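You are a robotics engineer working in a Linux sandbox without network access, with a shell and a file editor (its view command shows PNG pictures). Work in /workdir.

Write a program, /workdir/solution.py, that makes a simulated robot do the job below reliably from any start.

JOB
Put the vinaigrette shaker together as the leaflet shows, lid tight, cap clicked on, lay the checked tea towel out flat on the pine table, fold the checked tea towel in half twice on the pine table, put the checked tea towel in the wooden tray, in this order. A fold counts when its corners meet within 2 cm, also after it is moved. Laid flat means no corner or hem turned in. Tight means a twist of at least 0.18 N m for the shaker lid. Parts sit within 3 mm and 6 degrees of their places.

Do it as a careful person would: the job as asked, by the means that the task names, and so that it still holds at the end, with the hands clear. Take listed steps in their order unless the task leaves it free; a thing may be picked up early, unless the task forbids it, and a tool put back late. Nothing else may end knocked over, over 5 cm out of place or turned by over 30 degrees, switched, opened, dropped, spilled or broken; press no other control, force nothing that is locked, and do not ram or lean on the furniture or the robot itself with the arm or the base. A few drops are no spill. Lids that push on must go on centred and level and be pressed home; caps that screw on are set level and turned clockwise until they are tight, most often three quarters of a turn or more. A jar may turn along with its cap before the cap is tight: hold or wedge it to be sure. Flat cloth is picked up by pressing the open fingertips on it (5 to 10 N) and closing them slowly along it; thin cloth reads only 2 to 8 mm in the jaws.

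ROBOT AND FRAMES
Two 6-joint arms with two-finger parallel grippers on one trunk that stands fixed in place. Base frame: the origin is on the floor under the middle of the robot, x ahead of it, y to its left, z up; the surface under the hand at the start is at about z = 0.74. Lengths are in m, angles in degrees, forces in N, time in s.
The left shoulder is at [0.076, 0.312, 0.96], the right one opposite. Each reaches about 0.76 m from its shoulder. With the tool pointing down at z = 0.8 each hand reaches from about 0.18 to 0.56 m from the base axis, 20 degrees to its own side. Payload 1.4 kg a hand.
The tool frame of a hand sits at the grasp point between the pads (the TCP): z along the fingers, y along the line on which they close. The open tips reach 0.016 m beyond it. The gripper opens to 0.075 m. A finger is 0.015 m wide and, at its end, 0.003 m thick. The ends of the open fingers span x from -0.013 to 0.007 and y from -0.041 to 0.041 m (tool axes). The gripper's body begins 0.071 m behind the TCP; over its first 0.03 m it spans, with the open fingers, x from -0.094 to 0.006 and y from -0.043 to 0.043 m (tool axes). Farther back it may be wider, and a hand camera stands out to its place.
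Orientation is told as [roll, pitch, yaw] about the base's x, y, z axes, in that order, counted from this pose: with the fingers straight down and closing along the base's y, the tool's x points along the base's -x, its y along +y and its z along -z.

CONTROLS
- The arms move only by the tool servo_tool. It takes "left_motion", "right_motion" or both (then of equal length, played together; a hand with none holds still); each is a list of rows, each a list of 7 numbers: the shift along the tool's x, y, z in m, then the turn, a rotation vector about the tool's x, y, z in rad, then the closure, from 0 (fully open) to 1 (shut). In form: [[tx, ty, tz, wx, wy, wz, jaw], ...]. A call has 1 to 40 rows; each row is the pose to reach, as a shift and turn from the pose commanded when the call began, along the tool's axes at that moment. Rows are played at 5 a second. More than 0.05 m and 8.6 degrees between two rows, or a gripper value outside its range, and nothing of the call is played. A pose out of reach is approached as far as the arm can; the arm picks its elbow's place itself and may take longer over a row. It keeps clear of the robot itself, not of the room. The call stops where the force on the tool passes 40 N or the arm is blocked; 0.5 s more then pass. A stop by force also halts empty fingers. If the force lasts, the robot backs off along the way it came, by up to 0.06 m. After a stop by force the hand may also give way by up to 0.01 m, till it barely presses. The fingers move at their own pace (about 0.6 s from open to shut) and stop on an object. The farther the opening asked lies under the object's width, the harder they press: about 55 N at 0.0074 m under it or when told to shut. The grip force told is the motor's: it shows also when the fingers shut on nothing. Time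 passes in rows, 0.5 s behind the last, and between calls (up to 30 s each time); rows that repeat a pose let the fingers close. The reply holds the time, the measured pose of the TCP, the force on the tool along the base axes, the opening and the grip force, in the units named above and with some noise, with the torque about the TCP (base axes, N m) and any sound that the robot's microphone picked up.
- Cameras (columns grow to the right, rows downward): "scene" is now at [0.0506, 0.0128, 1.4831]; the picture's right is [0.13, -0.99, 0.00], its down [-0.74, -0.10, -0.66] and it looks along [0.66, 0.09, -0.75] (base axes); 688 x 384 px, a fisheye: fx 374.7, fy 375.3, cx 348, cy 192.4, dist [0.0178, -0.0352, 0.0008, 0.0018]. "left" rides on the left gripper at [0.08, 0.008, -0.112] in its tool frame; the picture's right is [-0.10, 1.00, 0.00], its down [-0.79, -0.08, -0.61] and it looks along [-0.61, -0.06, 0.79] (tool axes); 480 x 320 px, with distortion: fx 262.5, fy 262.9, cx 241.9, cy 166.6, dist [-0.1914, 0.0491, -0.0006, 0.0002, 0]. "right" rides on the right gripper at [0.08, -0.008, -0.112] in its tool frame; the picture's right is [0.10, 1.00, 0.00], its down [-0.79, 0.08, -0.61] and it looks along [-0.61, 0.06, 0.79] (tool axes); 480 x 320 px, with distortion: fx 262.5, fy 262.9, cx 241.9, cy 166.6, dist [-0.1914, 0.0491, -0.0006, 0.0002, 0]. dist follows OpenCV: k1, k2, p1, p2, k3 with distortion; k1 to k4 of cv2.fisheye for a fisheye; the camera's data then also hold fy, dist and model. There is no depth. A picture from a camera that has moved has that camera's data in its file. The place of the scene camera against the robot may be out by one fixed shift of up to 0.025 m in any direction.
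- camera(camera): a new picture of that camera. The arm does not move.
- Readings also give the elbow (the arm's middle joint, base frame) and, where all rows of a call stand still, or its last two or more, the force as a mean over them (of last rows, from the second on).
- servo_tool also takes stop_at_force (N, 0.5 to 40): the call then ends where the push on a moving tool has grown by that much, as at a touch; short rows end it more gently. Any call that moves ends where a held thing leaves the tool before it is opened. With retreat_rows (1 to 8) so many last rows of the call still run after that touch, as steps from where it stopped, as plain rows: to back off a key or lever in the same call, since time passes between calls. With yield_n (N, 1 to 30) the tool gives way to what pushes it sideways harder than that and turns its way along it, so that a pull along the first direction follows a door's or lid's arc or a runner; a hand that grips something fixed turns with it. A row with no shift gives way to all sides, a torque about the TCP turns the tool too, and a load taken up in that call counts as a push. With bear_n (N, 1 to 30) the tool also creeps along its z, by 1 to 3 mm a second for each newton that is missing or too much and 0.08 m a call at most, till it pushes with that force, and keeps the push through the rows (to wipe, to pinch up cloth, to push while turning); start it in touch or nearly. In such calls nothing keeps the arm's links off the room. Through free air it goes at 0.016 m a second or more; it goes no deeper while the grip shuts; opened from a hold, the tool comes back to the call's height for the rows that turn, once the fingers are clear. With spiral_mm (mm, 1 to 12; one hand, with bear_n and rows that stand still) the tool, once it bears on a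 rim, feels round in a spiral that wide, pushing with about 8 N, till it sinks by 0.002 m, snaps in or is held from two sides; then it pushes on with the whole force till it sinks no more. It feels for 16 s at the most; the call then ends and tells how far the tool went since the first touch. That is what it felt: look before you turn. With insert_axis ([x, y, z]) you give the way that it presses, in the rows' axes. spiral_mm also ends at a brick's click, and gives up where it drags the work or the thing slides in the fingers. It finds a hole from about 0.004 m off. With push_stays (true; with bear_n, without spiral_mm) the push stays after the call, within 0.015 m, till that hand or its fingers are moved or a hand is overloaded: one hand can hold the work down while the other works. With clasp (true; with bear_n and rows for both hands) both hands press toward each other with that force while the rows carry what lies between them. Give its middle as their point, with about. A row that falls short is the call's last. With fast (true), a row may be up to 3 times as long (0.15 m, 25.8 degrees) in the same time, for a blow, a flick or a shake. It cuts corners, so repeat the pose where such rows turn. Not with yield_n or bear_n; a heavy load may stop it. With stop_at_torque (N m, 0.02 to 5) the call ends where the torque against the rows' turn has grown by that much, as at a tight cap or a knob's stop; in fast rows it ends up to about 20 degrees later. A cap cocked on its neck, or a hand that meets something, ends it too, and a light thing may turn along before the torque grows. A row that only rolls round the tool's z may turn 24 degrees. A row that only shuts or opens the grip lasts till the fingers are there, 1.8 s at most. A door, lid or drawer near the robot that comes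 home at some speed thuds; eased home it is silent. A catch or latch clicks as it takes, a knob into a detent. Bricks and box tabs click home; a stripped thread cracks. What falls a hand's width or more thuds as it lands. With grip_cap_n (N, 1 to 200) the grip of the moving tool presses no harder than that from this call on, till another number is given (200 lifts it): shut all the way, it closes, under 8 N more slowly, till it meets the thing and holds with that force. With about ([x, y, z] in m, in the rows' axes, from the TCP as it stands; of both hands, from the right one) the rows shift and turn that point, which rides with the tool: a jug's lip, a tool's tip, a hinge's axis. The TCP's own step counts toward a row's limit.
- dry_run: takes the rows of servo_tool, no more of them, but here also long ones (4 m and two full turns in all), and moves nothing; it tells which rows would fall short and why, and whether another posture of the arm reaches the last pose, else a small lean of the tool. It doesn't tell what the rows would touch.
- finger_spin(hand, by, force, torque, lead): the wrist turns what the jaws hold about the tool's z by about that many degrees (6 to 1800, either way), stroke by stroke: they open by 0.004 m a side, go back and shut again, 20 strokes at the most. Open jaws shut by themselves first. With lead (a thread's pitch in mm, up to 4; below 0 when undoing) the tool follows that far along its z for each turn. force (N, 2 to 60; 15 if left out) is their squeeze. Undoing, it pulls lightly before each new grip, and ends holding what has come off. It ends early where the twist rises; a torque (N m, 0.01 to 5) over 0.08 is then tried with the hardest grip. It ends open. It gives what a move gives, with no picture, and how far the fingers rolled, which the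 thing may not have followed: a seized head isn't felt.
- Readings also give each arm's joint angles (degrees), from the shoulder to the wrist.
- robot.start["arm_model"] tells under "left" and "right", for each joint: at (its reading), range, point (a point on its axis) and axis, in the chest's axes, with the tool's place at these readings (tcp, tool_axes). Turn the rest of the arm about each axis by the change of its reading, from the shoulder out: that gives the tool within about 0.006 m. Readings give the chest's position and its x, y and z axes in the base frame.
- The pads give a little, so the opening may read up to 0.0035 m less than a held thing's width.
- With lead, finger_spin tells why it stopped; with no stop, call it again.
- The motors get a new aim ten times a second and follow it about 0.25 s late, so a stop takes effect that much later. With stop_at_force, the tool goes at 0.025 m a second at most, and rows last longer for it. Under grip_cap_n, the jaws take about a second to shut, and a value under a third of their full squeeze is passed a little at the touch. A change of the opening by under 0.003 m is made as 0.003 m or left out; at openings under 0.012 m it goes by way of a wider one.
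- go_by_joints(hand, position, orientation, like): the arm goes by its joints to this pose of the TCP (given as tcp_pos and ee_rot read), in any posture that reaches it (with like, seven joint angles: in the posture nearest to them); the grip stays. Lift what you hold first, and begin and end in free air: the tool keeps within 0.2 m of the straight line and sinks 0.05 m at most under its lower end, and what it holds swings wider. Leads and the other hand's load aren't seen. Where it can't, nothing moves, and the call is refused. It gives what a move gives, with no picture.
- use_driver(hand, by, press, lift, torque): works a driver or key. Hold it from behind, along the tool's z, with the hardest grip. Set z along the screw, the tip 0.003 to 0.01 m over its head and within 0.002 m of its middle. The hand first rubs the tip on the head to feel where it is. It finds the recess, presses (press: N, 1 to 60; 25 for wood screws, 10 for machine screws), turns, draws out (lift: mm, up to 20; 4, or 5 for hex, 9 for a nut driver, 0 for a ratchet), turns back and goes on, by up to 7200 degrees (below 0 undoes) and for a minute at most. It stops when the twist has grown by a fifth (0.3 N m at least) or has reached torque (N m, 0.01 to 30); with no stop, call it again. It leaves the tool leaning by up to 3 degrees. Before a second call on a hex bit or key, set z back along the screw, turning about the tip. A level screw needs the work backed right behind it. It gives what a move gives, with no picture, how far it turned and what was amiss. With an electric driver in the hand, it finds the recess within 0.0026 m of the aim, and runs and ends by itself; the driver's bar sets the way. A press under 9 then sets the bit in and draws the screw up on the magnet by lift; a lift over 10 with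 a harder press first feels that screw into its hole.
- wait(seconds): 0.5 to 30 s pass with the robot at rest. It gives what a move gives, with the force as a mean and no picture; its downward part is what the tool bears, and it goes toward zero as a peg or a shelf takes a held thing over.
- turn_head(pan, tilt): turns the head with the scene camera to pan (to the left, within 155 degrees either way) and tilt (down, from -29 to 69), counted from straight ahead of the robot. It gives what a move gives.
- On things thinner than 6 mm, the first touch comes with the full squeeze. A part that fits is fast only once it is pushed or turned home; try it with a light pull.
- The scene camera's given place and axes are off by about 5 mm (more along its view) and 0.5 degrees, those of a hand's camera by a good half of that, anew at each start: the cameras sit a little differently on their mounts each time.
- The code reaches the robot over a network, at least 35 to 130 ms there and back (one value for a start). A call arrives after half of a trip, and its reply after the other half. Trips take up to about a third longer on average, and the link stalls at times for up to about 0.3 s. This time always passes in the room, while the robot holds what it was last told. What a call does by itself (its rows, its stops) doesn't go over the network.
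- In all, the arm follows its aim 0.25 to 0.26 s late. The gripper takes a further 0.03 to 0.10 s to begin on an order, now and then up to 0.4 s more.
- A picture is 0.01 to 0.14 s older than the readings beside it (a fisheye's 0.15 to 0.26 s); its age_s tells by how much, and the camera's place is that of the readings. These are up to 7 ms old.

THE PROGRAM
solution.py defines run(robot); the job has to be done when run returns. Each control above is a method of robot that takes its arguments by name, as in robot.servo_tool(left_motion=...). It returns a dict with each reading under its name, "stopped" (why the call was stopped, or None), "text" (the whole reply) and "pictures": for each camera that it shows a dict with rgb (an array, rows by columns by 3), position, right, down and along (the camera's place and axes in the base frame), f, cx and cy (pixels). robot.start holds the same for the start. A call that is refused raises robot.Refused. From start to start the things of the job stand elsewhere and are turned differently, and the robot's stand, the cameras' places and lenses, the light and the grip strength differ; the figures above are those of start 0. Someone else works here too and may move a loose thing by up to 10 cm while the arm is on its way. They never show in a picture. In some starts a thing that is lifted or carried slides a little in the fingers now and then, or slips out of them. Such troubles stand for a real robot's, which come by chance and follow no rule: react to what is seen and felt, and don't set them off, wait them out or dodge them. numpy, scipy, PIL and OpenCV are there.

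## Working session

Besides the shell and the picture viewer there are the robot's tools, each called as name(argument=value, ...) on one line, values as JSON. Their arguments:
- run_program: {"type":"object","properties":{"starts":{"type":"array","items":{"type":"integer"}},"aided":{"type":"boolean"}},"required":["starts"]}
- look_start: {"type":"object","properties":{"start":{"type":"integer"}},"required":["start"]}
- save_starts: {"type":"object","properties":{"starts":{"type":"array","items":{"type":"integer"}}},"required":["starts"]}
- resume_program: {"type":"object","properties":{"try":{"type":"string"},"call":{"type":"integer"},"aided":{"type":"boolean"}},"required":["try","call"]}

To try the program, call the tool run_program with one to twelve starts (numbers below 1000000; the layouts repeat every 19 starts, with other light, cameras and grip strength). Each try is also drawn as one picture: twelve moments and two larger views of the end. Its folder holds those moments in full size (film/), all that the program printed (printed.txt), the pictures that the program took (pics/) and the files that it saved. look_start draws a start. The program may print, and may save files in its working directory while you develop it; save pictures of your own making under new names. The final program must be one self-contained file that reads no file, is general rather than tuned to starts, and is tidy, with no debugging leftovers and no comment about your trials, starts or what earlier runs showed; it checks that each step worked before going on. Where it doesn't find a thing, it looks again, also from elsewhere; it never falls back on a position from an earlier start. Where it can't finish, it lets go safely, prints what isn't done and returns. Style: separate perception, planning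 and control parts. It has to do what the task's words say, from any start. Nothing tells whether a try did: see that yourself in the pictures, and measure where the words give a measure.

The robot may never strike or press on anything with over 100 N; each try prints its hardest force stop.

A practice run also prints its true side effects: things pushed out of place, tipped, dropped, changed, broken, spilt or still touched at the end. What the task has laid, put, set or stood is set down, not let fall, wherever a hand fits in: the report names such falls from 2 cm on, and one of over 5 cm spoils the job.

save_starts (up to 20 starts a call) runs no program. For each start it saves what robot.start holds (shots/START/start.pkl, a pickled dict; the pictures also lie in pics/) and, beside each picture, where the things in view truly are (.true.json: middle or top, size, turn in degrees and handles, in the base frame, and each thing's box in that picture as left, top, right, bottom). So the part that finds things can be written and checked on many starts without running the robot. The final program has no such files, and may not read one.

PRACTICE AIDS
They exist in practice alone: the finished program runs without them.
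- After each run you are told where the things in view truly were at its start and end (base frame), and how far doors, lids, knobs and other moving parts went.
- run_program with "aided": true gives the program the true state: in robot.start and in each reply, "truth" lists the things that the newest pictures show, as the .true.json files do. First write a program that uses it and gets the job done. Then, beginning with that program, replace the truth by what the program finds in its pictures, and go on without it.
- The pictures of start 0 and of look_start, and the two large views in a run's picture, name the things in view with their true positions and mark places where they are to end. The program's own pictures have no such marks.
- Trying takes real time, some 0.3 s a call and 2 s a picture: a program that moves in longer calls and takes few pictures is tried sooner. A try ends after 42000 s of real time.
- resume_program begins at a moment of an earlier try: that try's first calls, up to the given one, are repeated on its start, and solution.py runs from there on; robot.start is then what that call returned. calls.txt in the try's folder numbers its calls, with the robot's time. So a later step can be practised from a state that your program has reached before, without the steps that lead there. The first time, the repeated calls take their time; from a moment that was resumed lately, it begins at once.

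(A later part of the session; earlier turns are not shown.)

run_program(starts=[19,21,22,23,24,26], aided=true)

```text
start 19: the program ran to its end; ended at 136 s after 55 calls; force stops 0; side effects: checked towel is still touched; picture: runs/029_start19/film.png
truly, at the start (base frame, m): vinaigrette shaker middle [0.379, 0.209, 0.807], turned 16.0 degrees; strainer insert middle [0.478, 0.251, 0.754], turned 120.0 degrees; shaker lid middle [0.338, 0.304, 0.766], turned -9.0 degrees; spout cap middle [0.278, 0.161, 0.753], turned -159.0 degrees; checked tea towel middle [0.366, -0.056, 0.764], its own corners [[0.399, -0.111, 0.741], [0.241, -0.029, 0.741], [0.31, -0.112, 0.751], [0.552, -0.01, 0.741]], 16% lying open; pine table top [0.535, -0.1, 0.74], turned -90.0 degrees; linen tray top [0.347, -0.467, 0.745], turned -91.0 degrees; prep board middle [0.356, 0.25, 0.743], turned -92.0 degrees
truly, at the end (base frame, m): strainer insert middle [0.478, 0.251, 0.754], turned 120.0 degrees; shaker lid middle [0.338, 0.304, 0.766], turned -9.0 degrees; spout cap middle [0.278, 0.161, 0.753], turned -159.0 degrees; checked tea towel middle [0.405, -0.279, 0.802], its own corners [[0.299, -0.325, 0.741], [0.413, -0.102, 0.742], [0.48, -0.227, 0.741], [0.399, -0.421, 0.993]], 22% lying open; pine table top [0.535, -0.1, 0.74], turned -90.0 degrees; linen tray top [0.347, -0.467, 0.745], turned -91.0 degrees; wooden tray middle [0.347, -0.467, 0.755], turned -91.0 degrees; shaker leaflet middle [0.751, -0.161, 0.873], turned -76.0 degrees; prep board middle [0.356, 0.25, 0.743], turned -92.0 degrees
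[55] ck (most recent call last):
  File "solution.py", line 2159, in debug_run
    try: body(robot)
         ~~~~^^^^^^^
  File "solution.py", line 2196, in body
    job.pinch_corner(L,tip,find=lambda c:c.tip_toward(way,tip.tip,0.05),facing=False); checkpoint('two',rig,st)
    ~~~~~~~~~~~~~~~~^^^^^^^^^^^^^^^^^^^^^^^^^^^^^^^^^^^^^^^^^^^^^^^^^^^^^^^^^^^^^^^^^
  File "solution.py", line 2065, in pinch_corner
    self.pinch(arm, pose, gap)
    ~~~~~~~~~~^^^^^^^^^^^^^^^^
  File "solution.py", line 2078, in pinch
    rig.grip([arm], 0, rows=8, hold=3)
    ~~~~~~~~^^^^^^^^^^^^^^^^^^^^^^^^^^
  File "solution.py", line 1646, in grip
    self._servo(arms, motions, options)
    ~~~~~~~~~~~^^^^^^^^^^^^^^^^^^^^^^^^
  File "solution.py", line 1546, in _servo
    raise Dropped(stopped)
<run_path>.Dropped: stopped in row 7 (left hand): the held thing left the tool; the commanded pose is now the measured one

real 380 calls 55

start 21: the program ran to its end; ended at 238 s after 102 calls; force stops 0; side effects: none; picture: runs/029_start21/film.png
truly, at the start (base frame, m): vinaigrette shaker middle [0.562, 0.237, 0.768], turned 83.0 degrees; strainer insert middle [0.364, 0.342, 0.754], turned 13.0 degrees; shaker lid middle [0.264, 0.346, 0.766], turned -23.0 degrees; spout cap middle [0.333, 0.216, 0.755], turned -74.0 degrees; checked tea towel middle [0.435, -0.066, 0.766], its own corners [[0.465, -0.124, 0.741], [0.314, -0.036, 0.741], [0.35, -0.122, 0.741], [0.614, -0.011, 0.741]], 16% lying open; pine table top [0.535, -0.05, 0.74], turned -90.0 degrees; linen tray top [0.325, -0.364, 0.745], turned -98.0 degrees; prep board middle [0.36, 0.299, 0.743], turned -93.0 degrees; wooden tray middle [0.325, -0.364, 0.755], turned -98.0 degrees
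truly, at the end (base frame, m): vinaigrette shaker middle [0.566, 0.274, 0.768], turned 83.0 degrees; strainer insert middle [0.364, 0.342, 0.754], turned 13.0 degrees; shaker lid middle [0.264, 0.346, 0.766], turned -23.0 degrees; checked tea towel middle [0.407, 0.005, 0.743], its own corners [[0.234, -0.224, 0.741], [0.257, 0.264, 0.753], [0.596, 0.239, 0.745], [0.53, -0.247, 0.741]], 94% lying open; pine table top [0.535, -0.05, 0.74], turned -90.0 degrees; linen tray top [0.325, -0.364, 0.745], turned -98.0 degrees; wooden tray middle [0.325, -0.364, 0.755], turned -98.0 degrees; prep board middle [0.36, 0.299, 0.743], turned -93.0 degrees
[72] flaps open 0.53 top 0.842 [ 0.303 -0.103  0.743] [0.546 0.273 0.842] [0.349 0.056 0.741] [ 0.536 -0.25   0.753]
[102] laid open 0.94 top 0.767 [ 0.234 -0.224  0.741] [0.257 0.264 0.753] [0.596 0.239 0.745] [ 0.53  -0.247  0.741]
real 1148 calls 102

start 22: the program ran to its end; ended at 232 s after 103 calls; force stops 0; side effects: none; picture: runs/029_start22/film.png
truly, at the start (base frame, m): vinaigrette shaker middle [0.383, 0.075, 0.8], turned 28.0 degrees; strainer insert middle [0.372, 0.317, 0.754], turned -95.0 degrees; shaker lid middle [0.294, 0.274, 0.766], turned 91.0 degrees; spout cap middle [0.286, 0.131, 0.748], turned -99.0 degrees; checked tea towel middle [0.397, -0.12, 0.766], its own corners [[0.423, -0.182, 0.741], [0.279, -0.088, 0.741], [0.319, -0.183, 0.746], [0.595, -0.111, 0.741]], 15% lying open; pine table top [0.535, -0.1, 0.74], turned -90.0 degrees; linen tray top [0.35, -0.468, 0.745], turned -90.0 degrees; prep board middle [0.355, 0.25, 0.743], turned -90.0 degrees; wooden tray middle [0.35, -0.468, 0.755], turned -90.0 degrees
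truly, at the end (base frame, m): strainer insert middle [0.376, 0.321, 0.754], turned -95.0 degrees; shaker lid middle [0.299, 0.278, 0.766], turned 91.0 degrees; checked tea towel middle [0.373, -0.056, 0.765], its own corners [[0.219, -0.311, 0.75], [0.265, 0.169, 0.744], [0.457, 0.155, 0.741], [0.564, -0.255, 0.741]], 68% lying open; pine table top [0.535, -0.1, 0.74], turned -90.0 degrees; linen tray top [0.35, -0.468, 0.745], turned -90.0 degrees; wooden tray middle [0.35, -0.468, 0.755], turned -90.0 degrees; prep board middle [0.36, 0.255, 0.743], turned -90.0 degrees
[75] flaps open 0.55 top 0.839 [ 0.299 -0.185  0.744] [0.517 0.197 0.839] [ 0.344 -0.017  0.741] [ 0.603 -0.366  0.741]
[103] laid open 0.68 top 0.866 [ 0.219 -0.311  0.75 ] [0.265 0.169 0.744] [0.457 0.155 0.741] [ 0.564 -0.255  0.741]
real 976 calls 103

start 23: the program ran to its end; ended at 227 s after 100 calls; force stops 0; side effects: none; picture: runs/029_start23/film.png
truly, at the start (base frame, m): vinaigrette shaker middle [0.57, 0.222, 0.767], turned 89.0 degrees; strainer insert middle [0.386, 0.317, 0.754], turned -179.0 degrees; shaker lid middle [0.357, 0.236, 0.766], turned 172.0 degrees; spout cap middle [0.298, 0.166, 0.755], turned 30.0 degrees; checked tea towel middle [0.369, -0.174, 0.766], its own corners [[0.394, -0.236, 0.741], [0.241, -0.13, 0.741], [0.279, -0.227, 0.749], [0.556, -0.156, 0.741]], 17% lying open; pine table top [0.535, -0.1, 0.74], turned -90.0 degrees; linen tray top [0.345, -0.468, 0.745], turned -90.0 degrees; prep board middle [0.355, 0.25, 0.743], turned -90.0 degrees
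truly, at the end (base frame, m): vinaigrette shaker middle [0.57, 0.222, 0.767], turned 89.0 degrees; strainer insert middle [0.386, 0.317, 0.754], turned -179.0 degrees; shaker lid middle [0.357, 0.236, 0.766], turned 172.0 degrees; spout cap middle [0.298, 0.166, 0.755], turned 30.0 degrees; checked tea towel middle [0.325, -0.114, 0.749], its own corners [[0.217, -0.308, 0.742], [0.226, 0.145, 0.75], [0.309, -0.131, 0.741], [0.557, -0.29, 0.759]], 48% lying open; pine table top [0.535, -0.1, 0.74], turned -90.0 degrees; linen tray top [0.345, -0.468, 0.745], turned -90.0 degrees; wooden tray middle [0.345, -0.468, 0.755], turned -90.0 degrees; prep board middle [0.355, 0.25, 0.743], turned -90.0 degrees
[72] flaps open 0.53 top 0.853 [ 0.311 -0.171  0.741] [0.523 0.187 0.852] [ 0.298 -0.01   0.741] [ 0.605 -0.351  0.748]
[100] laid open 0.48 top 0.781 [ 0.217 -0.308  0.742] [0.226 0.145 0.75 ] [ 0.309 -0.131  0.741] [ 0.557 -0.29   0.759]
real 918 calls 100

start 24: the program ran to its end; ended at 257 s after 99 calls; force stops 0; side effects: none; picture: runs/029_start24/film.png
truly, at the start (base frame, m): vinaigrette shaker middle [0.567, 0.199, 0.767], turned 81.0 degrees; strainer insert middle [0.406, 0.342, 0.754], turned -126.0 degrees; shaker lid middle [0.308, 0.396, 0.764], turned -136.0 degrees; spout cap middle [0.326, 0.236, 0.755], turned -21.0 degrees; checked tea towel middle [0.373, -0.029, 0.764], its own corners [[0.402, -0.084, 0.741], [0.246, 0.004, 0.741], [0.295, -0.092, 0.743], [0.57, -0.007, 0.741]], 16% lying open; pine table top [0.535, -0.05, 0.74], turned -90.0 degrees; linen tray top [0.336, -0.437, 0.745], turned -99.0 degrees; prep board middle [0.36, 0.296, 0.743], turned -94.0 degrees
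truly, at the end (base frame, m): vinaigrette shaker middle [0.567, 0.199, 0.767], turned 81.0 degrees; strainer insert middle [0.406, 0.342, 0.754], turned -126.0 degrees; shaker lid middle [0.308, 0.396, 0.764], turned -136.0 degrees; spout cap middle [0.326, 0.236, 0.755], turned -21.0 degrees; checked tea towel middle [0.403, 0.0, 0.745], its own corners [[0.234, -0.232, 0.744], [0.287, 0.149, 0.741], [0.541, 0.105, 0.741], [0.576, -0.23, 0.742]], 77% lying open; pine table top [0.535, -0.05, 0.74], turned -90.0 degrees; linen tray top [0.336, -0.437, 0.745], turned -99.0 degrees; wooden tray middle [0.336, -0.437, 0.755], turned -99.0 degrees; prep board middle [0.36, 0.296, 0.743], turned -94.0 degrees
[75] flaps open 0.46 top 0.842 [ 0.332 -0.085  0.741] [0.534 0.183 0.793] [0.305 0.062 0.741] [ 0.592 -0.234  0.741]
[99] laid open 0.77 top 0.766 [ 0.234 -0.232  0.744] [0.287 0.149 0.741] [0.541 0.105 0.741] [ 0.576 -0.23   0.742]
real 1067 calls 99

start 26: the program ran to its end; ended at 217 s after 91 calls; force stops 0; side effects: shaker cap on the floor; picture: runs/029_start26/film.png
truly, at the start (base frame, m): vinaigrette shaker middle [0.412, 0.199, 0.807], turned 68.0 degrees; strainer insert middle [0.397, 0.331, 0.754], turned -109.0 degrees; shaker lid middle [0.308, 0.271, 0.766], turned 86.0 degrees; spout cap middle [0.28, 0.192, 0.753], turned -58.0 degrees; checked tea towel middle [0.34, -0.112, 0.767], its own corners [[0.363, -0.171, 0.741], [0.219, -0.064, 0.741], [0.258, -0.162, 0.745], [0.501, -0.062, 0.741]], 16% lying open; pine table top [0.535, -0.1, 0.74], turned -90.0 degrees; linen tray top [0.331, -0.417, 0.745], turned -102.0 degrees; prep board middle [0.312, 0.282, 0.743], turned -100.0 degrees; wooden tray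 middle [0.331, -0.417, 0.755], turned -102.0 degrees
truly, at the end (base frame, m): vinaigrette shaker middle [0.414, 0.202, 0.807], turned 68.0 degrees; strainer insert middle [0.399, 0.334, 0.754], turned -109.0 degrees; shaker lid middle [0.31, 0.274, 0.766], turned 86.0 degrees; spout cap middle [-0.702, 0.513, 0.013], turned 59.0 degrees; checked tea towel middle [0.358, -0.043, 0.747], its own corners [[0.221, -0.232, 0.742], [0.273, 0.187, 0.743], [0.221, -0.097, 0.743], [0.558, -0.249, 0.741]], 56% lying open; pine table top [0.535, -0.1, 0.74], turned -90.0 degrees; linen tray top [0.331, -0.417, 0.745], turned -102.0 degrees; wooden tray middle [0.331, -0.417, 0.755], turned -102.0 degrees; prep board middle [0.314, 0.285, 0.743], turned -100.0 degrees
[68] flaps open 0.48 top 0.839 [ 0.289 -0.096  0.741] [0.548 0.209 0.817] [0.339 0.022 0.743] [ 0.566 -0.295  0.76 ]
[91] laid open 0.56 top 0.774 [ 0.221 -0.232  0.742] [0.273 0.187 0.743] [ 0.221 -0.097  0.743] [ 0.558 -0.249  0.741]
real 969 calls 91
```

```bash
cd /workdir/dev; cat > v4.py <<'E'
from env import *
import sys
ims=[]; n=0
for r in sys.argv[1].split(','):
    L=load_log(r); a=int(sys.argv[2]) if len(sys.argv)>2 else 35
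    vs=[v for v in L['views'] if v.call>=a and v.fisheye]; print(r,[v.call for v in vs]); ims.append([v.rgb[40:350,130:570] for v in vs])
n=int(sys.argv[3]) if len(sys.argv)>3 else max(map(len,ims))
show([i for row in ims for i in (row+[np.zeros_like(row[0])]*n)[:n]],n,float(sys.argv[4]) if len(sys.argv)>4 else 0.6)
E
python3 v4.py 029_start21,029_start22,029_start23,029_start24,029_start26 35 8 0.58; ./tr.sh 029_start23 34; ./tr.sh 029_start19 44 | head -12
```

```text
029_start21 [45, 47, 65, 72, 84, 94, 97, 102]
029_start22 [46, 48, 68, 75, 85, 95, 98, 103]
029_start23 [44, 46, 65, 72, 83, 92, 95, 100]
029_start24 [48, 50, 68, 75, 87, 91, 94, 99]
029_start26 [44, 46, 61, 68, 78, 83, 86, 91]
[36] corner right [0.554 -0.174 0.74] None c3 err [-2. -18. -1.]
  s: 1.4
[39] pressed [-0.706 1.307 1.175] [-0.79 0.49 9.98] [-0.095 -0.048 0.281]
[42] pinched 0.002 0.04874 holds c3 at [14. 2. 16.]
[42] checkpoint tip
[44] hung open 0.12 top 1.357 [0.404 0.062 1.03] [0.384 0.003 0.777] [0.36 0.044 0.91] [0.389 0.05 1.357] 0.002
[46] trailed open 0.32 top 1.016 [0.399 -0.318 0.753] [0.355 -0.067 0.745] [0.404 -0.148 0.75] [0.403 -0.423 1.011] 0.002
[46] checkpoint fan
[46] Corner(tip=([0.35 , -0.068, 0.74]), inward=([-0.295, -0.955, 0.]), angle=90) c1 err [-5. -1. -5.]
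[48] corner left [0.35 -0.068 0.74] (([3.568, -2.281, 0.]), 90, 2.1092681475200172) c1 err [-1. -3. -5.]
  s: 2.3
[51] pressed [-1.581 0.833 0.598] [-0.04 -0.44 10.84] [0.384 0.177 0.214]
[54] pinched 0.0086 -104.6 holds c1 at [-5. 1. 17.]
[54] checkpoint two
[56] 0.46 0.462 [0.58 -2.1 1.47] [-1.1 0.6 -1.62]
[57] 0.476 0.4753 [1.01 -1.89 1.35] [-0.2 0.97 -1.68]
[58] 0.492 0.4911 [0.44 -2.01 1.36] [-0.73 1.8 -2.22]
[59] 0.508 0.5076 [0.92 -1.82 2.32] [-0.88 1.55 -2.11]
[60] 0.524 0.5229 [0.42 -2.3 1.7] [-0.56 1.66 -2.21]
[61] 0.54 0.5393 [0.36 -2.04 1.38] [-0.72 1.48 -2.14]
[62] 0.556 0.554 [0.83 -2.28 1.74] [-0.9 1.79 -2.07]
[63] 0.572 0.5666 [0.81 -2.35 1.59] [-0.64 2.02 -2.07]
[64] 0.588 0.5811 [0.6 -2.5 1.34] [-0.73 2.6 -2.45]
[65] diag open 0.18 top 1.097 [0.274 -0.176 0.82] [0.277 0.203 1.09] [0.281 -0.02 0.818] [0.274 -0.394 1.087] 0.0086 0.002
[65] checkpoint diag
[72] flaps open 0.53 top 0.853 [0.311 -0.171 0.741] [0.523 0.187 0.852] [0.298 -0.01 0.741] [0.605 -0.351 0.748]
[72] checkpoint flaps
[72] [0.292 -0.009 0.74] 88 -6 0.3224 0.1454 c2 err [-6. 1. -1.]
[72] [0.308 -0.169 0.74] 102 6 0.4292 0.01966 c0 err [-3. 2. -1.]
[72] [0.605 -0.358 0.74] 55 133 0.5569 0.3713 c3 err [0. -7. -8.]
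[72] [0.596 -0.223 0.74] 133 174 0.4247 0.309 c3 err [-9. 128. -8.]
[72] [0.532 0.204 0.74] 45 17 0.1002 0.4294 c1 err [9. 17. -112.]
[74] corner right [0.308 -0.169 0.74] (([2.275, -7. , 0.]), (89.51536672558382), 0.6340220652382725) c0 err [-1. -5. -1.]
  s: 2.6 1.9
[78] pressed [-1.892 -0.594 3.985] [0.2 -2.18 13.08] [-0.213 0.281 -0.299]
[81] pinched 0.0023 6.532 holds c0 at [-12. 2. -2.]
[81] checkpoint adj
[83] upright open 0.11 top 1.291 [0.407 -0.153 1.26] [0.439 0.015 0.921] [0.411 -0.179 1.052] [0.473 -0.18 0.983]
[85] 0.4 0.3985 [3.45 -2.1 3.1] [2.64 0.78 1.61]
[86] 0.41 0.4103 [3.64 -2.49 3.03] [1.3 0.89 0.33]
[87] 0.42 0.4188 [3.24 -2.46 3.33] [2.53 0.91 1.92]
[88] 0.43 0.4288 [3.29 -2.93 2.51] [2.25 0.98 1.57]
[89] 0.44 0.4351 [3.43 -2.99 3.13] [1.76 0.78 0.93]
[90] 0.45 0.4424 [3.42 -2.81 2.65] [2.67 1.58 2.2]
[91] 0.46 0.449 [3.44 -3.88 3.45] [3.11 2.52 2.16]
[92] hem open 0.16 top 1.142 [0.459 -0.316 1.122] [0.463 0.134 1.111] [0.463 -0.136 1.011] [0.517 -0.295 0.823] 0.0086 0.0023
[92] checkpoint hung
[95] open 0.47 top 0.782 [0.218 -0.31 0.745] [0.212 0.141 0.757] [0.31 -0.131 0.741] [0.557 -0.291 0.759]
[95] checkpoint down
[100] laid open 0.48 top 0.781 [0.217 -0.308 0.742] [0.226 0.145 0.75] [0.309 -0.131 0.741] [0.557 -0.29 0.759]
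[100] checkpoint laid
[45] hung open 0.11 top 1.358 [0.379 0.142 1.019] [0.354 0.019 0.805] [0.415 0.099 0.941] [0.39 0.06 1.353] 0.0023
[47] trailed open 0.22 top 1.017 [0.299 -0.325 0.741] [0.399 -0.101 0.744] [0.482 -0.228 0.741] [0.399 -0.42 0.994] 0.0023
[47] checkpoint fan
[47] Corner(tip=([0.408, -0.068, 0.74]), inward=([0.097, -0.995, 0.]), angle=90) c1 err [9. 33. -4.]
[49] corner left [0.408 -0.068 0.74] (([18.194, -8.227, 0.]), 90, 10.899504097782296) c1 err [27. 25. -4.]
  s: 6.9 2.2 1.9
[54] pressed [-1.041 0.388 1.564] [1.29 -2.13 12.16] [0.443 0.247 -0.194]
[55] > stopped in row 7 (left hand): the held thing left the tool; the commanded pose is now the measured one
[55] ck (most recent call last):
File "solution.py", line 2159, in debug_run
try: body(robot)
~~~~^^^^^^^
```

View /workdir/view/a.png

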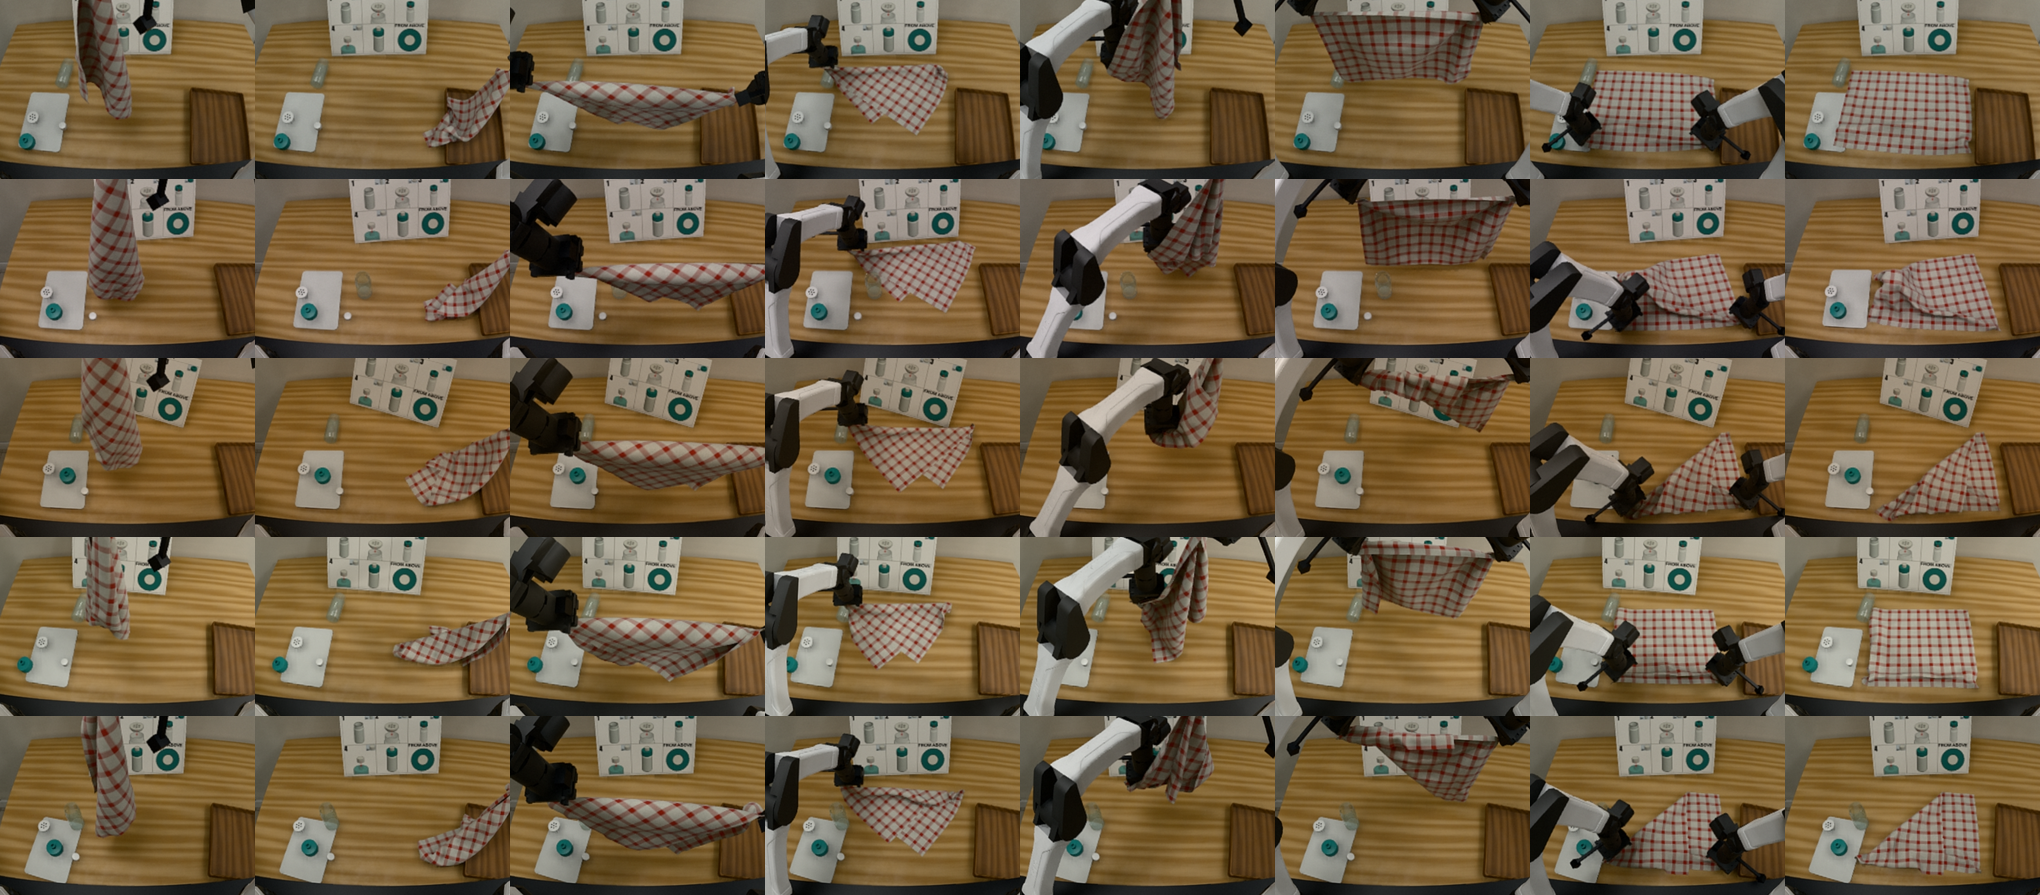

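```bash
cd /workdir/dev && cat > v5.py <<'E'
from env import *
def top(v,g=Grid((0.16,0.66),(-0.42,0.34),0.00125),marks=True,z=TABLE+0.002):
    im=np.ascontiguousarray(v.from_above(v.rgb,g,z)[::-1,::-1]); t=v.truth.get('checked tea towel')
    if t and marks:
        for k,c in enumerate(t['own_corners']):
            r,cc=g.cells(c); p=(int(g.shape[1]-1-cc),int(g.shape[0]-1-r)); cv2.circle(im,p,2,(0,0,255),-1); cv2.putText(im,str(k),(p[0]+4,p[1]-4),0,0.45,(0,0,255),1)
    return im
if __name__=='__main__':
    ims=[]
    for a in sys.argv[1].split(','):
        r,c=a.split(':'); L=load_log(r)
        for k in c.split('+'):
            k=L['states'][k][0] if k in L['states'] else int(k)
            ims.append(top([v for v in L['views'] if v.call<=k and v.fisheye][-1]))
    show(ims,int(sys.argv[2]) if len(sys.argv)>2 else 3,float(sys.argv[3]) if len(sys.argv)>3 else 1)
E
python3 v5.py 029_start21:flaps+laid,029_start22:flaps,029_start23:flaps+laid,029_start24:flaps+laid,029_start26:flaps,029_start19:fan
```

```text
(no output)
```

View /workdir/view/a.png

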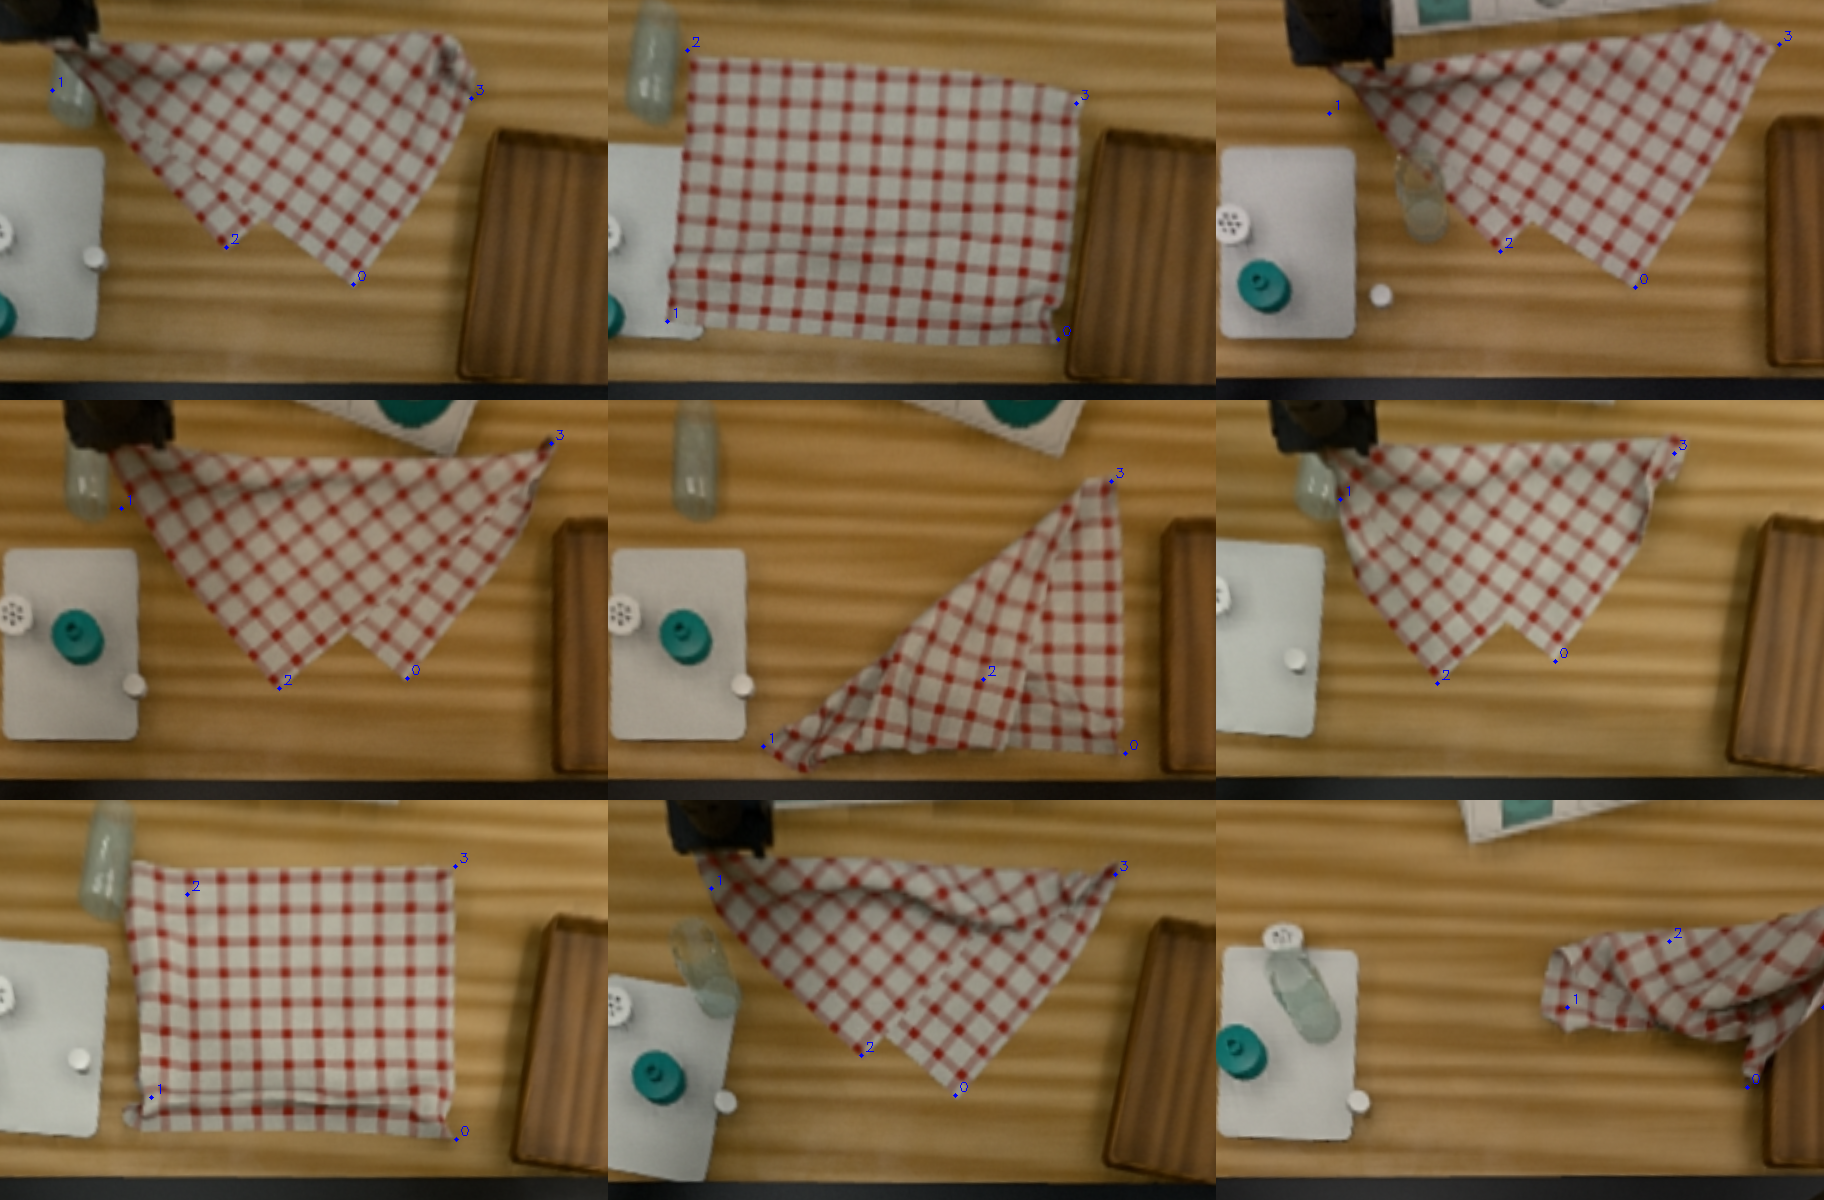

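```bash
cd /workdir/dev && ls ../shots | tr '\n' ' '; cat > a.py <<'E'
import json,glob
for s in range(19):
    for k in (s,s+19):
        fs=glob.glob(f'/workdir/shots/{k}/pics/*scene.true.json')
        if fs: break
    if not fs: continue
    d=json.load(open(fs[0])); d=d if isinstance(d,list) else d.get('things',d)
    t={x['name']:x for x in d}
    g=lambda n:(t[n].get('centre') or t[n].get('top') or t[n].get('middle'))[:2] if n in t else None
    print(s,'bottle',g('vinaigrette shaker'),'cap',g('spout cap'),'board',g('prep board'),'tray',g('linen tray'),t.get('checked tea towel',{}).get('size'))
E
python3 a.py; cat > a.py <<'E'
from v5 import *
ims=[]
for r,k in (('029_start21','laid'),('029_start23','flaps'),('029_start24','laid')):
    L=load_log(r); k=L['states'][k][0]; v=[v for v in L['views'] if v.call<=k and v.fisheye][-1]
    g=Grid((0.16,0.66),(-0.42,0.34),0.002); c=Colours(v)
    for cue,lo,hi in ((c.red,-0.1,0.8),(c.blue,0.5,1.2)):
        m=v.from_above(cue,g,TABLE+0.002)[::-1,::-1]; ims.append(cv2.cvtColor((np.clip((m-lo)/(hi-lo),0,1)*255).astype(np.uint8),cv2.COLOR_GRAY2RGB))
show(ims,4,1.2)
E
python3 a.py
```

```text
0 1 10 11 12 13 14 15 16 17 18 2 3 4 5 6 7 8 9 0 bottle [0.379, 0.209] cap [0.278, 0.161] board [0.355, 0.25] tray [0.347, -0.467] None
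1 bottle [0.393, 0.081] cap [0.211, 0.14] board [0.402, 0.265] tray [0.325, -0.437] None
2 bottle [0.562, 0.237] cap [0.333, 0.216] board [0.36, 0.299] tray [0.325, -0.364] None
3 bottle [0.383, 0.075] cap [0.286, 0.131] board [0.355, 0.25] tray [0.35, -0.468] None
4 bottle [0.57, 0.222] cap [0.298, 0.166] board [0.355, 0.25] tray [0.345, -0.468] None
5 bottle [0.568, 0.199] cap [0.326, 0.236] board [0.36, 0.296] tray [0.336, -0.437] None
6 bottle [0.508, 0.12] cap [0.221, 0.067] board [0.346, 0.282] tray [0.353, -0.488] None
7 bottle [0.412, 0.199] cap [0.28, 0.192] board [0.312, 0.282] tray [0.331, -0.417] None
8 bottle [0.536, 0.106] cap [0.251, 0.076] board [0.362, 0.258] tray [0.34, -0.494] None
9 bottle [0.513, 0.185] cap [0.306, 0.14] board [0.355, 0.339] tray [0.328, -0.369] None
10 bottle [0.458, 0.108] cap [0.321, 0.061] board [0.355, 0.25] tray [0.348, -0.493] None
11 bottle [0.38, 0.198] cap [0.302, 0.161] board [0.355, 0.248] tray [0.321, -0.473] None
12 bottle [0.509, 0.074] cap [0.346, 0.157] board [0.36, 0.251] tray [0.352, -0.455] None
13 bottle [0.437, 0.268] cap [0.327, 0.158] board [0.355, 0.35] tray [0.329, -0.378] None
14 bottle [0.465, 0.147] cap [0.31, 0.013] board [0.362, 0.185] tray [0.32, -0.508] None
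15 bottle [0.51, 0.137] cap [0.289, 0.113] board [0.344, 0.274] tray [0.357, -0.484] None
16 bottle [0.387, -0.028] cap [0.331, 0.096] board [0.353, 0.152] tray [0.335, -0.552] None
17 bottle [0.412, 0.078] cap [0.344, 0.199] board [0.355, 0.25] tray [0.349, -0.45] None
18 bottle [0.419, 0.075] cap [0.291, -0.061] board [0.355, 0.15] tray [0.344, -0.56] None
```

View /workdir/view/a.png

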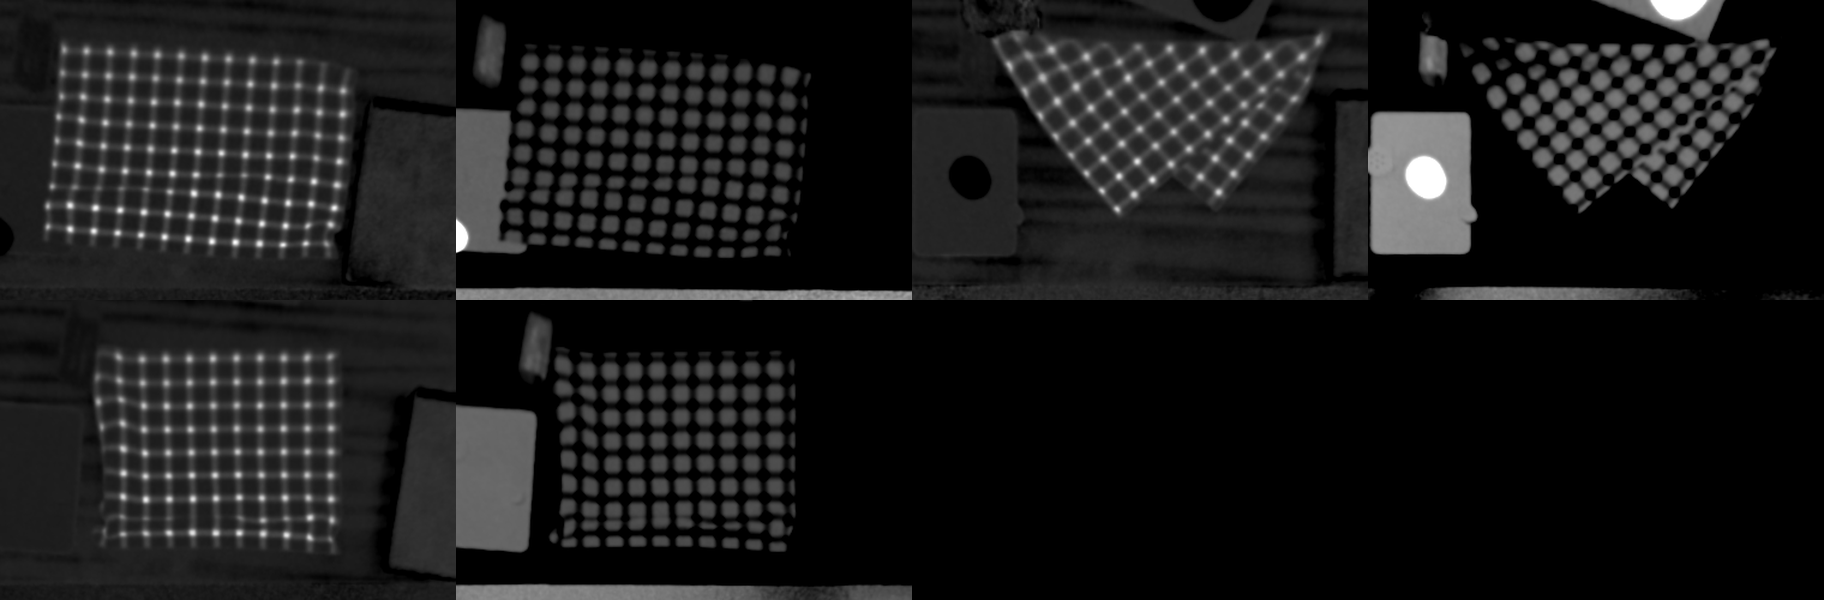

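```bash
cd /workdir/dev && cat > src/26_cloth.py <<'E'


CLOTH = Grid((0.15, 0.72), (-0.76, 0.5), 0.002)
CLOTH_LEVEL = TABLE + 0.002
CHECK = 0.04


@dataclass
class Corner:
    """A corner of the cloth's outline: its tip, its bisector and the angle between its sides."""
    tip: np.ndarray
    inward: np.ndarray
    angle: float = 90


def contour_of(mask, grid):
    """The outline of a mask, anticlockwise, with a point every millimetre."""
    contours, _ = cv2.findContours(mask.astype(np.uint8), cv2.RETR_EXTERNAL, cv2.CHAIN_APPROX_NONE)
    if not contours or cv2.contourArea(max(contours, key=len)) * grid.cell ** 2 < 4e-4:
        return np.zeros((0, 2))
    points = ndimage.gaussian_filter1d(grid.place(max(contours, key=len)[:, 0, ::-1]), 1.2, axis=0, mode="wrap")
    points = np.vstack([points, points[:1]])
    marks = np.r_[0, np.cumsum(norm(np.diff(points, axis=0)))]
    points = np.array([np.interp(np.arange(0, marks[-1], 0.001), marks, column) for column in points.T]).T
    return points if cross2(points, np.roll(points, -1, 0)).sum() > 0 else points[::-1]


def line_through(points):
    """A point on the line that fits the points best, and its direction from first to last."""
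    way = np.linalg.svd(points - points.mean(0), full_matrices=False)[2][0]
    return points.mean(0), way * np.sign(way @ (points[-1] - points[0]))


def corners_of(contour, reach=35, bluntest=135):
    """The jutting corners of a contour, judged by `reach` millimetres of each side."""
    if len(contour) < 3 * reach:
        return []
    back, ahead = (unit(np.roll(contour, shift, 0) - contour) for shift in (reach, -reach))
    angles = np.degrees(np.arctan2(cross2(ahead, back), (ahead * back).sum(1))) % 360
    corners = []
    for index in np.flatnonzero((angles == ndimage.minimum_filter1d(angles, reach + 1, mode="wrap")) & (angles < bluntest)):
        (a, u), (b, v) = (line_through(contour.take(index + way * np.arange(6, reach + 1), 0, mode="wrap"))
                          for way in (1, -1))
        tip = a + u * cross2(b - a, v) / max(cross2(u, v), 1e-6)
        if norm(tip - contour[index]) > 0.008:
            tip, u, v = contour[index], ahead[index], back[index]
        corners.append(Corner(vec(tip, TABLE), vec(unit(u + v), 0), angle_between(u, v)))
    return corners


def checks_in(red, mask, grid):
    """The middles of the red squares in which the towel's stripes cross."""
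    red = ndimage.gaussian_filter(red, 0.0028 / grid.cell)
    peaks = np.argwhere((red == ndimage.maximum_filter(red, round(0.016 / grid.cell) | 1)) & mask & (red > 0.2))
    peaks = peaks[((peaks > 0) & (peaks < np.array(red.shape) - 1)).all(1)]
    if not len(peaks):
        return np.zeros((0, 2))
    peaks = peaks[red[tuple(peaks.T)] > 0.62 * np.percentile(red[tuple(peaks.T)], 80)]
    middle = red[tuple(peaks.T)]
    sides = np.array([[red[tuple((peaks + way * step).T)] for step in np.eye(2, dtype=int)] for way in (-1, 1)])
    return grid.place(peaks + ((sides[1] - sides[0]) / np.maximum(4 * middle - 2 * sides.sum(0), 1e-6)).T)


class Weave:
    """A run of checks that belong to one unbroken piece of the cloth, grown from one of them.

    `weft` holds their places on the cloth itself and `points` those on the table.
    """

    def __init__(self, checks, seed, yaw, slack=0.007):
        self.weft, self.points = np.zeros((0, 2)), np.zeros((0, 2))
        if not len(checks):
            return
        tree, self.axes = cKDTree(checks), np.array([heading(yaw)[:2], heading(yaw + 90)[:2]])
        taken = {(0, 0): tree.query(seed[:2])[1]}
        while len(taken) > len(self.points):
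            self.weft, self.points = CHECK * np.array(list(taken)), checks[list(taken.values())]
            for cell in sorted({(i + a, j + b) for i, j in taken for a, b in ((1, 0), (-1, 0), (0, 1), (0, -1))} - set(taken)):
                miss, index = tree.query(self.place(CHECK * vec(cell)))
                if miss < slack and index not in taken.values():
                    taken[cell] = index

    def _near(self, spot):
        """The affine map from the cloth to the table that holds about a spot on the cloth."""
        offsets = self.weft - spot
        weights = 1 / (1 + (norm(offsets) / 0.05) ** 4)
        design = np.c_[offsets, np.ones(len(offsets))]
        stiff = np.diag([1, 1, 0]) * 2e-4 * weights.max()
        return np.linalg.solve(design.T * weights @ design + stiff,
                               design.T * weights @ self.points + stiff[:, :2] @ self.axes)

    def place(self, spot):
        """Where a spot of the cloth lies on the table."""
        return self._near(spot)[2]

    def spot(self, place):
        """Which spot of the cloth lies at a place on the table."""
        spot = self.weft[np.argmin(norm(self.points - place[:2]))]
        for _ in range(2):
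            local = self._near(spot)
            spot = spot + np.linalg.solve(local[:2].T, place[:2] - local[2])
        return spot


class Cloth:
    """The towel as one view shows it, taken to lie on the table."""

    def __init__(self, view, layout, grid=CLOTH):
        colours = Colours(view)
        self.grid, self.mask = grid, layout.towel(view, grid)
        self.contour = contour_of(self.mask, grid)
        self.area = self.mask.sum() * grid.cell ** 2
        self.checks = checks_in(view.from_above(colours.red, grid, CLOTH_LEVEL), self.mask, grid)
        shown = view.from_above((~colours.dark).astype(np.float32), grid) > 0.9
        shown[[0, -1]] = shown[:, [0, -1]] = False
        shown = grown(shown, -round(0.01 / grid.cell))
        self.corners = [corner for corner in corners_of(self.contour)
                        if ndimage.map_coordinates(shown, grid.cells(corner.tip)[:, None], order=0)[0]]

    def corner_near(self, guess, within):
        """The corner that is most like an expected one, or None."""
        return best((norm(corner.tip - guess.tip) + angle_between(corner.inward, guess.inward) / 3000, corner)
                    for corner in self.corners
                    if norm(corner.tip - guess.tip) < within and angle_between(corner.inward, guess.inward) < 60)

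    def tip_toward(self, way, near=None, within=1.0):
        """The part of the outline that juts out farthest this way, or None."""
        points = self.contour if near is None else self.contour[norm(self.contour - near[:2]) < within]
        if not len(points):
            return None
        tip = vec(points[np.argmax(points @ way[:2])], TABLE)
        cells = self.grid.points(TABLE)[self.mask]
        return Corner(tip, unit(cells[norm(cells - tip) < 0.035].mean(0) - tip))

    def weave_at(self, corner, slack=0.007):
        """The checks that run on from a corner, along its sides."""
        return Weave(self.checks, corner.tip + 0.035 * corner.inward, bearing(corner.inward) - 45, slack)


def patch(point, reach=0.1):
    return Grid((point[0] - reach, point[0] + reach), (point[1] - reach, point[1] + reach), 0.001)
E
cat > a.py <<'E'
from ed import *
cut('23_layout.py','def towel_mask','class Layout','''def towel_mask(view, grid, white_ground, board=None, z=TABLE + 0.002):
    """The cells that the towel covers.

    Over `white_ground` only its red tells it from the rest; over the cells of the `board`, its warmer white too.
    """
    colours, reach = Colours(view), round(0.016 / grid.cell)
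    lit = view.from_above((colours.brightness > 0.2).astype(np.float32), grid, z) > 0.9
    cloth, red, blue = (view.from_above(cue, grid, z) for cue in (colours.cloth, colours.red, colours.blue))
    checks = lit & (cloth > 0.55) & (red > 0.075)
    body = grown(grown(checks, reach), -reach)
    body = largest_piece(grown(grown(body, -1), 1))
    if board is not None and (board & lit & ~grown(body, reach)).sum() > 50 and body.any():
        levels = np.median(blue[board & lit & ~grown(body, reach)]), np.percentile(blue[body], 90)
        white_ground = white_ground & ~(board & (blue < np.mean(levels)) & (levels[0] > levels[1] + 0.07))
    mask = body | lit & (cloth > 0.55) & (red > -0.06) & grown(body, 2 * reach) & ~white_ground
    return ndimage.binary_fill_holes(largest_piece(grown(grown(mask, -2), 2) | body, body))


''')
cut('23_layout.py','        white = (self.board',None,'''        edge = self.board.distance(points)
        white = (edge < 0.005) | (self.at(points, grown(self.leaflet, 1) | ~self.table) > 0)
        return towel_mask(view, grid, white, edge < -0.004)
''')
E
python3 a.py; cat > a.py <<'E'
from v5 import *
ims=[]; G=Grid((0.16,0.66),(-0.42,0.34),0.00125)
def px(p): r,c=G.cells(p); return (int(round(G.shape[1]-1-c)),int(round(G.shape[0]-1-r)))
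for r,k in [(f'029_start{s}','flaps') for s in (21,22,23,24,26)]+[(f'029_start{s}','laid') for s in (21,24,23,26)]:
    L=load_log(r); lay=unplain(pickle.loads(L['states']['cal'][1]))[2][0]; k=L['states'][k][0]; v=[v for v in L['views'] if v.call<=k and v.fisheye][-1]
    t=time.time(); c=Cloth(v,lay); t1=time.time()-t; im=top(v,marks=False)
    for p in c.contour[::2]: im[px(p)[::-1]]=(0,255,0)
    for p in c.checks: cv2.circle(im,px(p),1,(255,255,255),-1)
    out=[]
    for j,co in enumerate(c.corners):
        if not 65<co.angle<115: continue
        t=time.time(); w=c.weave_at(co); out.append((co.tip[:2],round(co.angle),len(w.points),round(time.time()-t,2)))
        cv2.line(im,px(co.tip),px(co.tip+0.03*co.inward),(0,0,255),1)
        for p in w.points: cv2.circle(im,px(p),3+2*len(out),[(0,0,255),(255,255,0),(0,255,255),(255,0,255),(0,0,0)][len(out)%5],1)
    d=cKDTree(c.checks).query(c.checks,3)[0][:,1:]
    print(r,round(t1,2),len(c.checks),np.median(d).round(4),out); ims.append(im)
show(ims,3)
E
python3 a.py
```

```text
029_start21 0.17 63 0.039 [(array([ 0.301, -0.103]), 94, 53, 0.01), (array([0.509, 0.236]), 74, 53, 0.02), (array([0.348, 0.054]), 97, 7, 0.0)]
029_start22 0.15 64 0.0383 [(array([ 0.3  , -0.182]), 93, 55, 0.01), (array([ 0.6  , -0.361]), 91, 55, 0.02), (array([ 0.343, -0.018]), 90, 5, 0.0)]
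029_start23 0.18 70 0.0386 [(array([ 0.294, -0.009]), 84, 52, 0.01), (array([ 0.308, -0.169]), 95, 11, 0.0)]
029_start24 0.15 58 0.0383 [(array([ 0.333, -0.085]), 85, 46, 0.01), (array([ 0.614, -0.252]), 74, 1, 0.0), (array([0.526, 0.217]), 113, 1, 0.0), (array([0.309, 0.059]), 94, 55, 0.01)]
029_start26 0.15 54 0.0391 [(array([0.336, 0.019]), 93, 26, 0.01), (array([ 0.282, -0.099]), 80, 18, 0.0)]
029_start21 0.16 105 0.0389 [(array([ 0.23 , -0.222]), 75, 105, 0.05), (array([ 0.538, -0.257]), 95, 1, 0.0), (array([0.591, 0.231]), 95, 103, 0.04), (array([0.263, 0.268]), 69, 105, 0.03)]
029_start24 0.15 83 0.0386 [(array([ 0.238, -0.22 ]), 90, 79, 0.03), (array([ 0.574, -0.227]), 99, 76, 0.03), (array([0.599, 0.191]), 81, 1, 0.0), (array([0.521, 0.214]), 78, 75, 0.02), (array([0.259, 0.186]), 77, 1, 0.0)]Traceback (most recent call last):
  File "/workdir/dev/a.py", line 7, in <module>
    for p in c.contour[::2]: im[px(p)[::-1]]=(0,255,0)
                             ~~^^^^^^^^^^^^^
IndexError: index 406 is out of bounds for axis 0 with size 400
```

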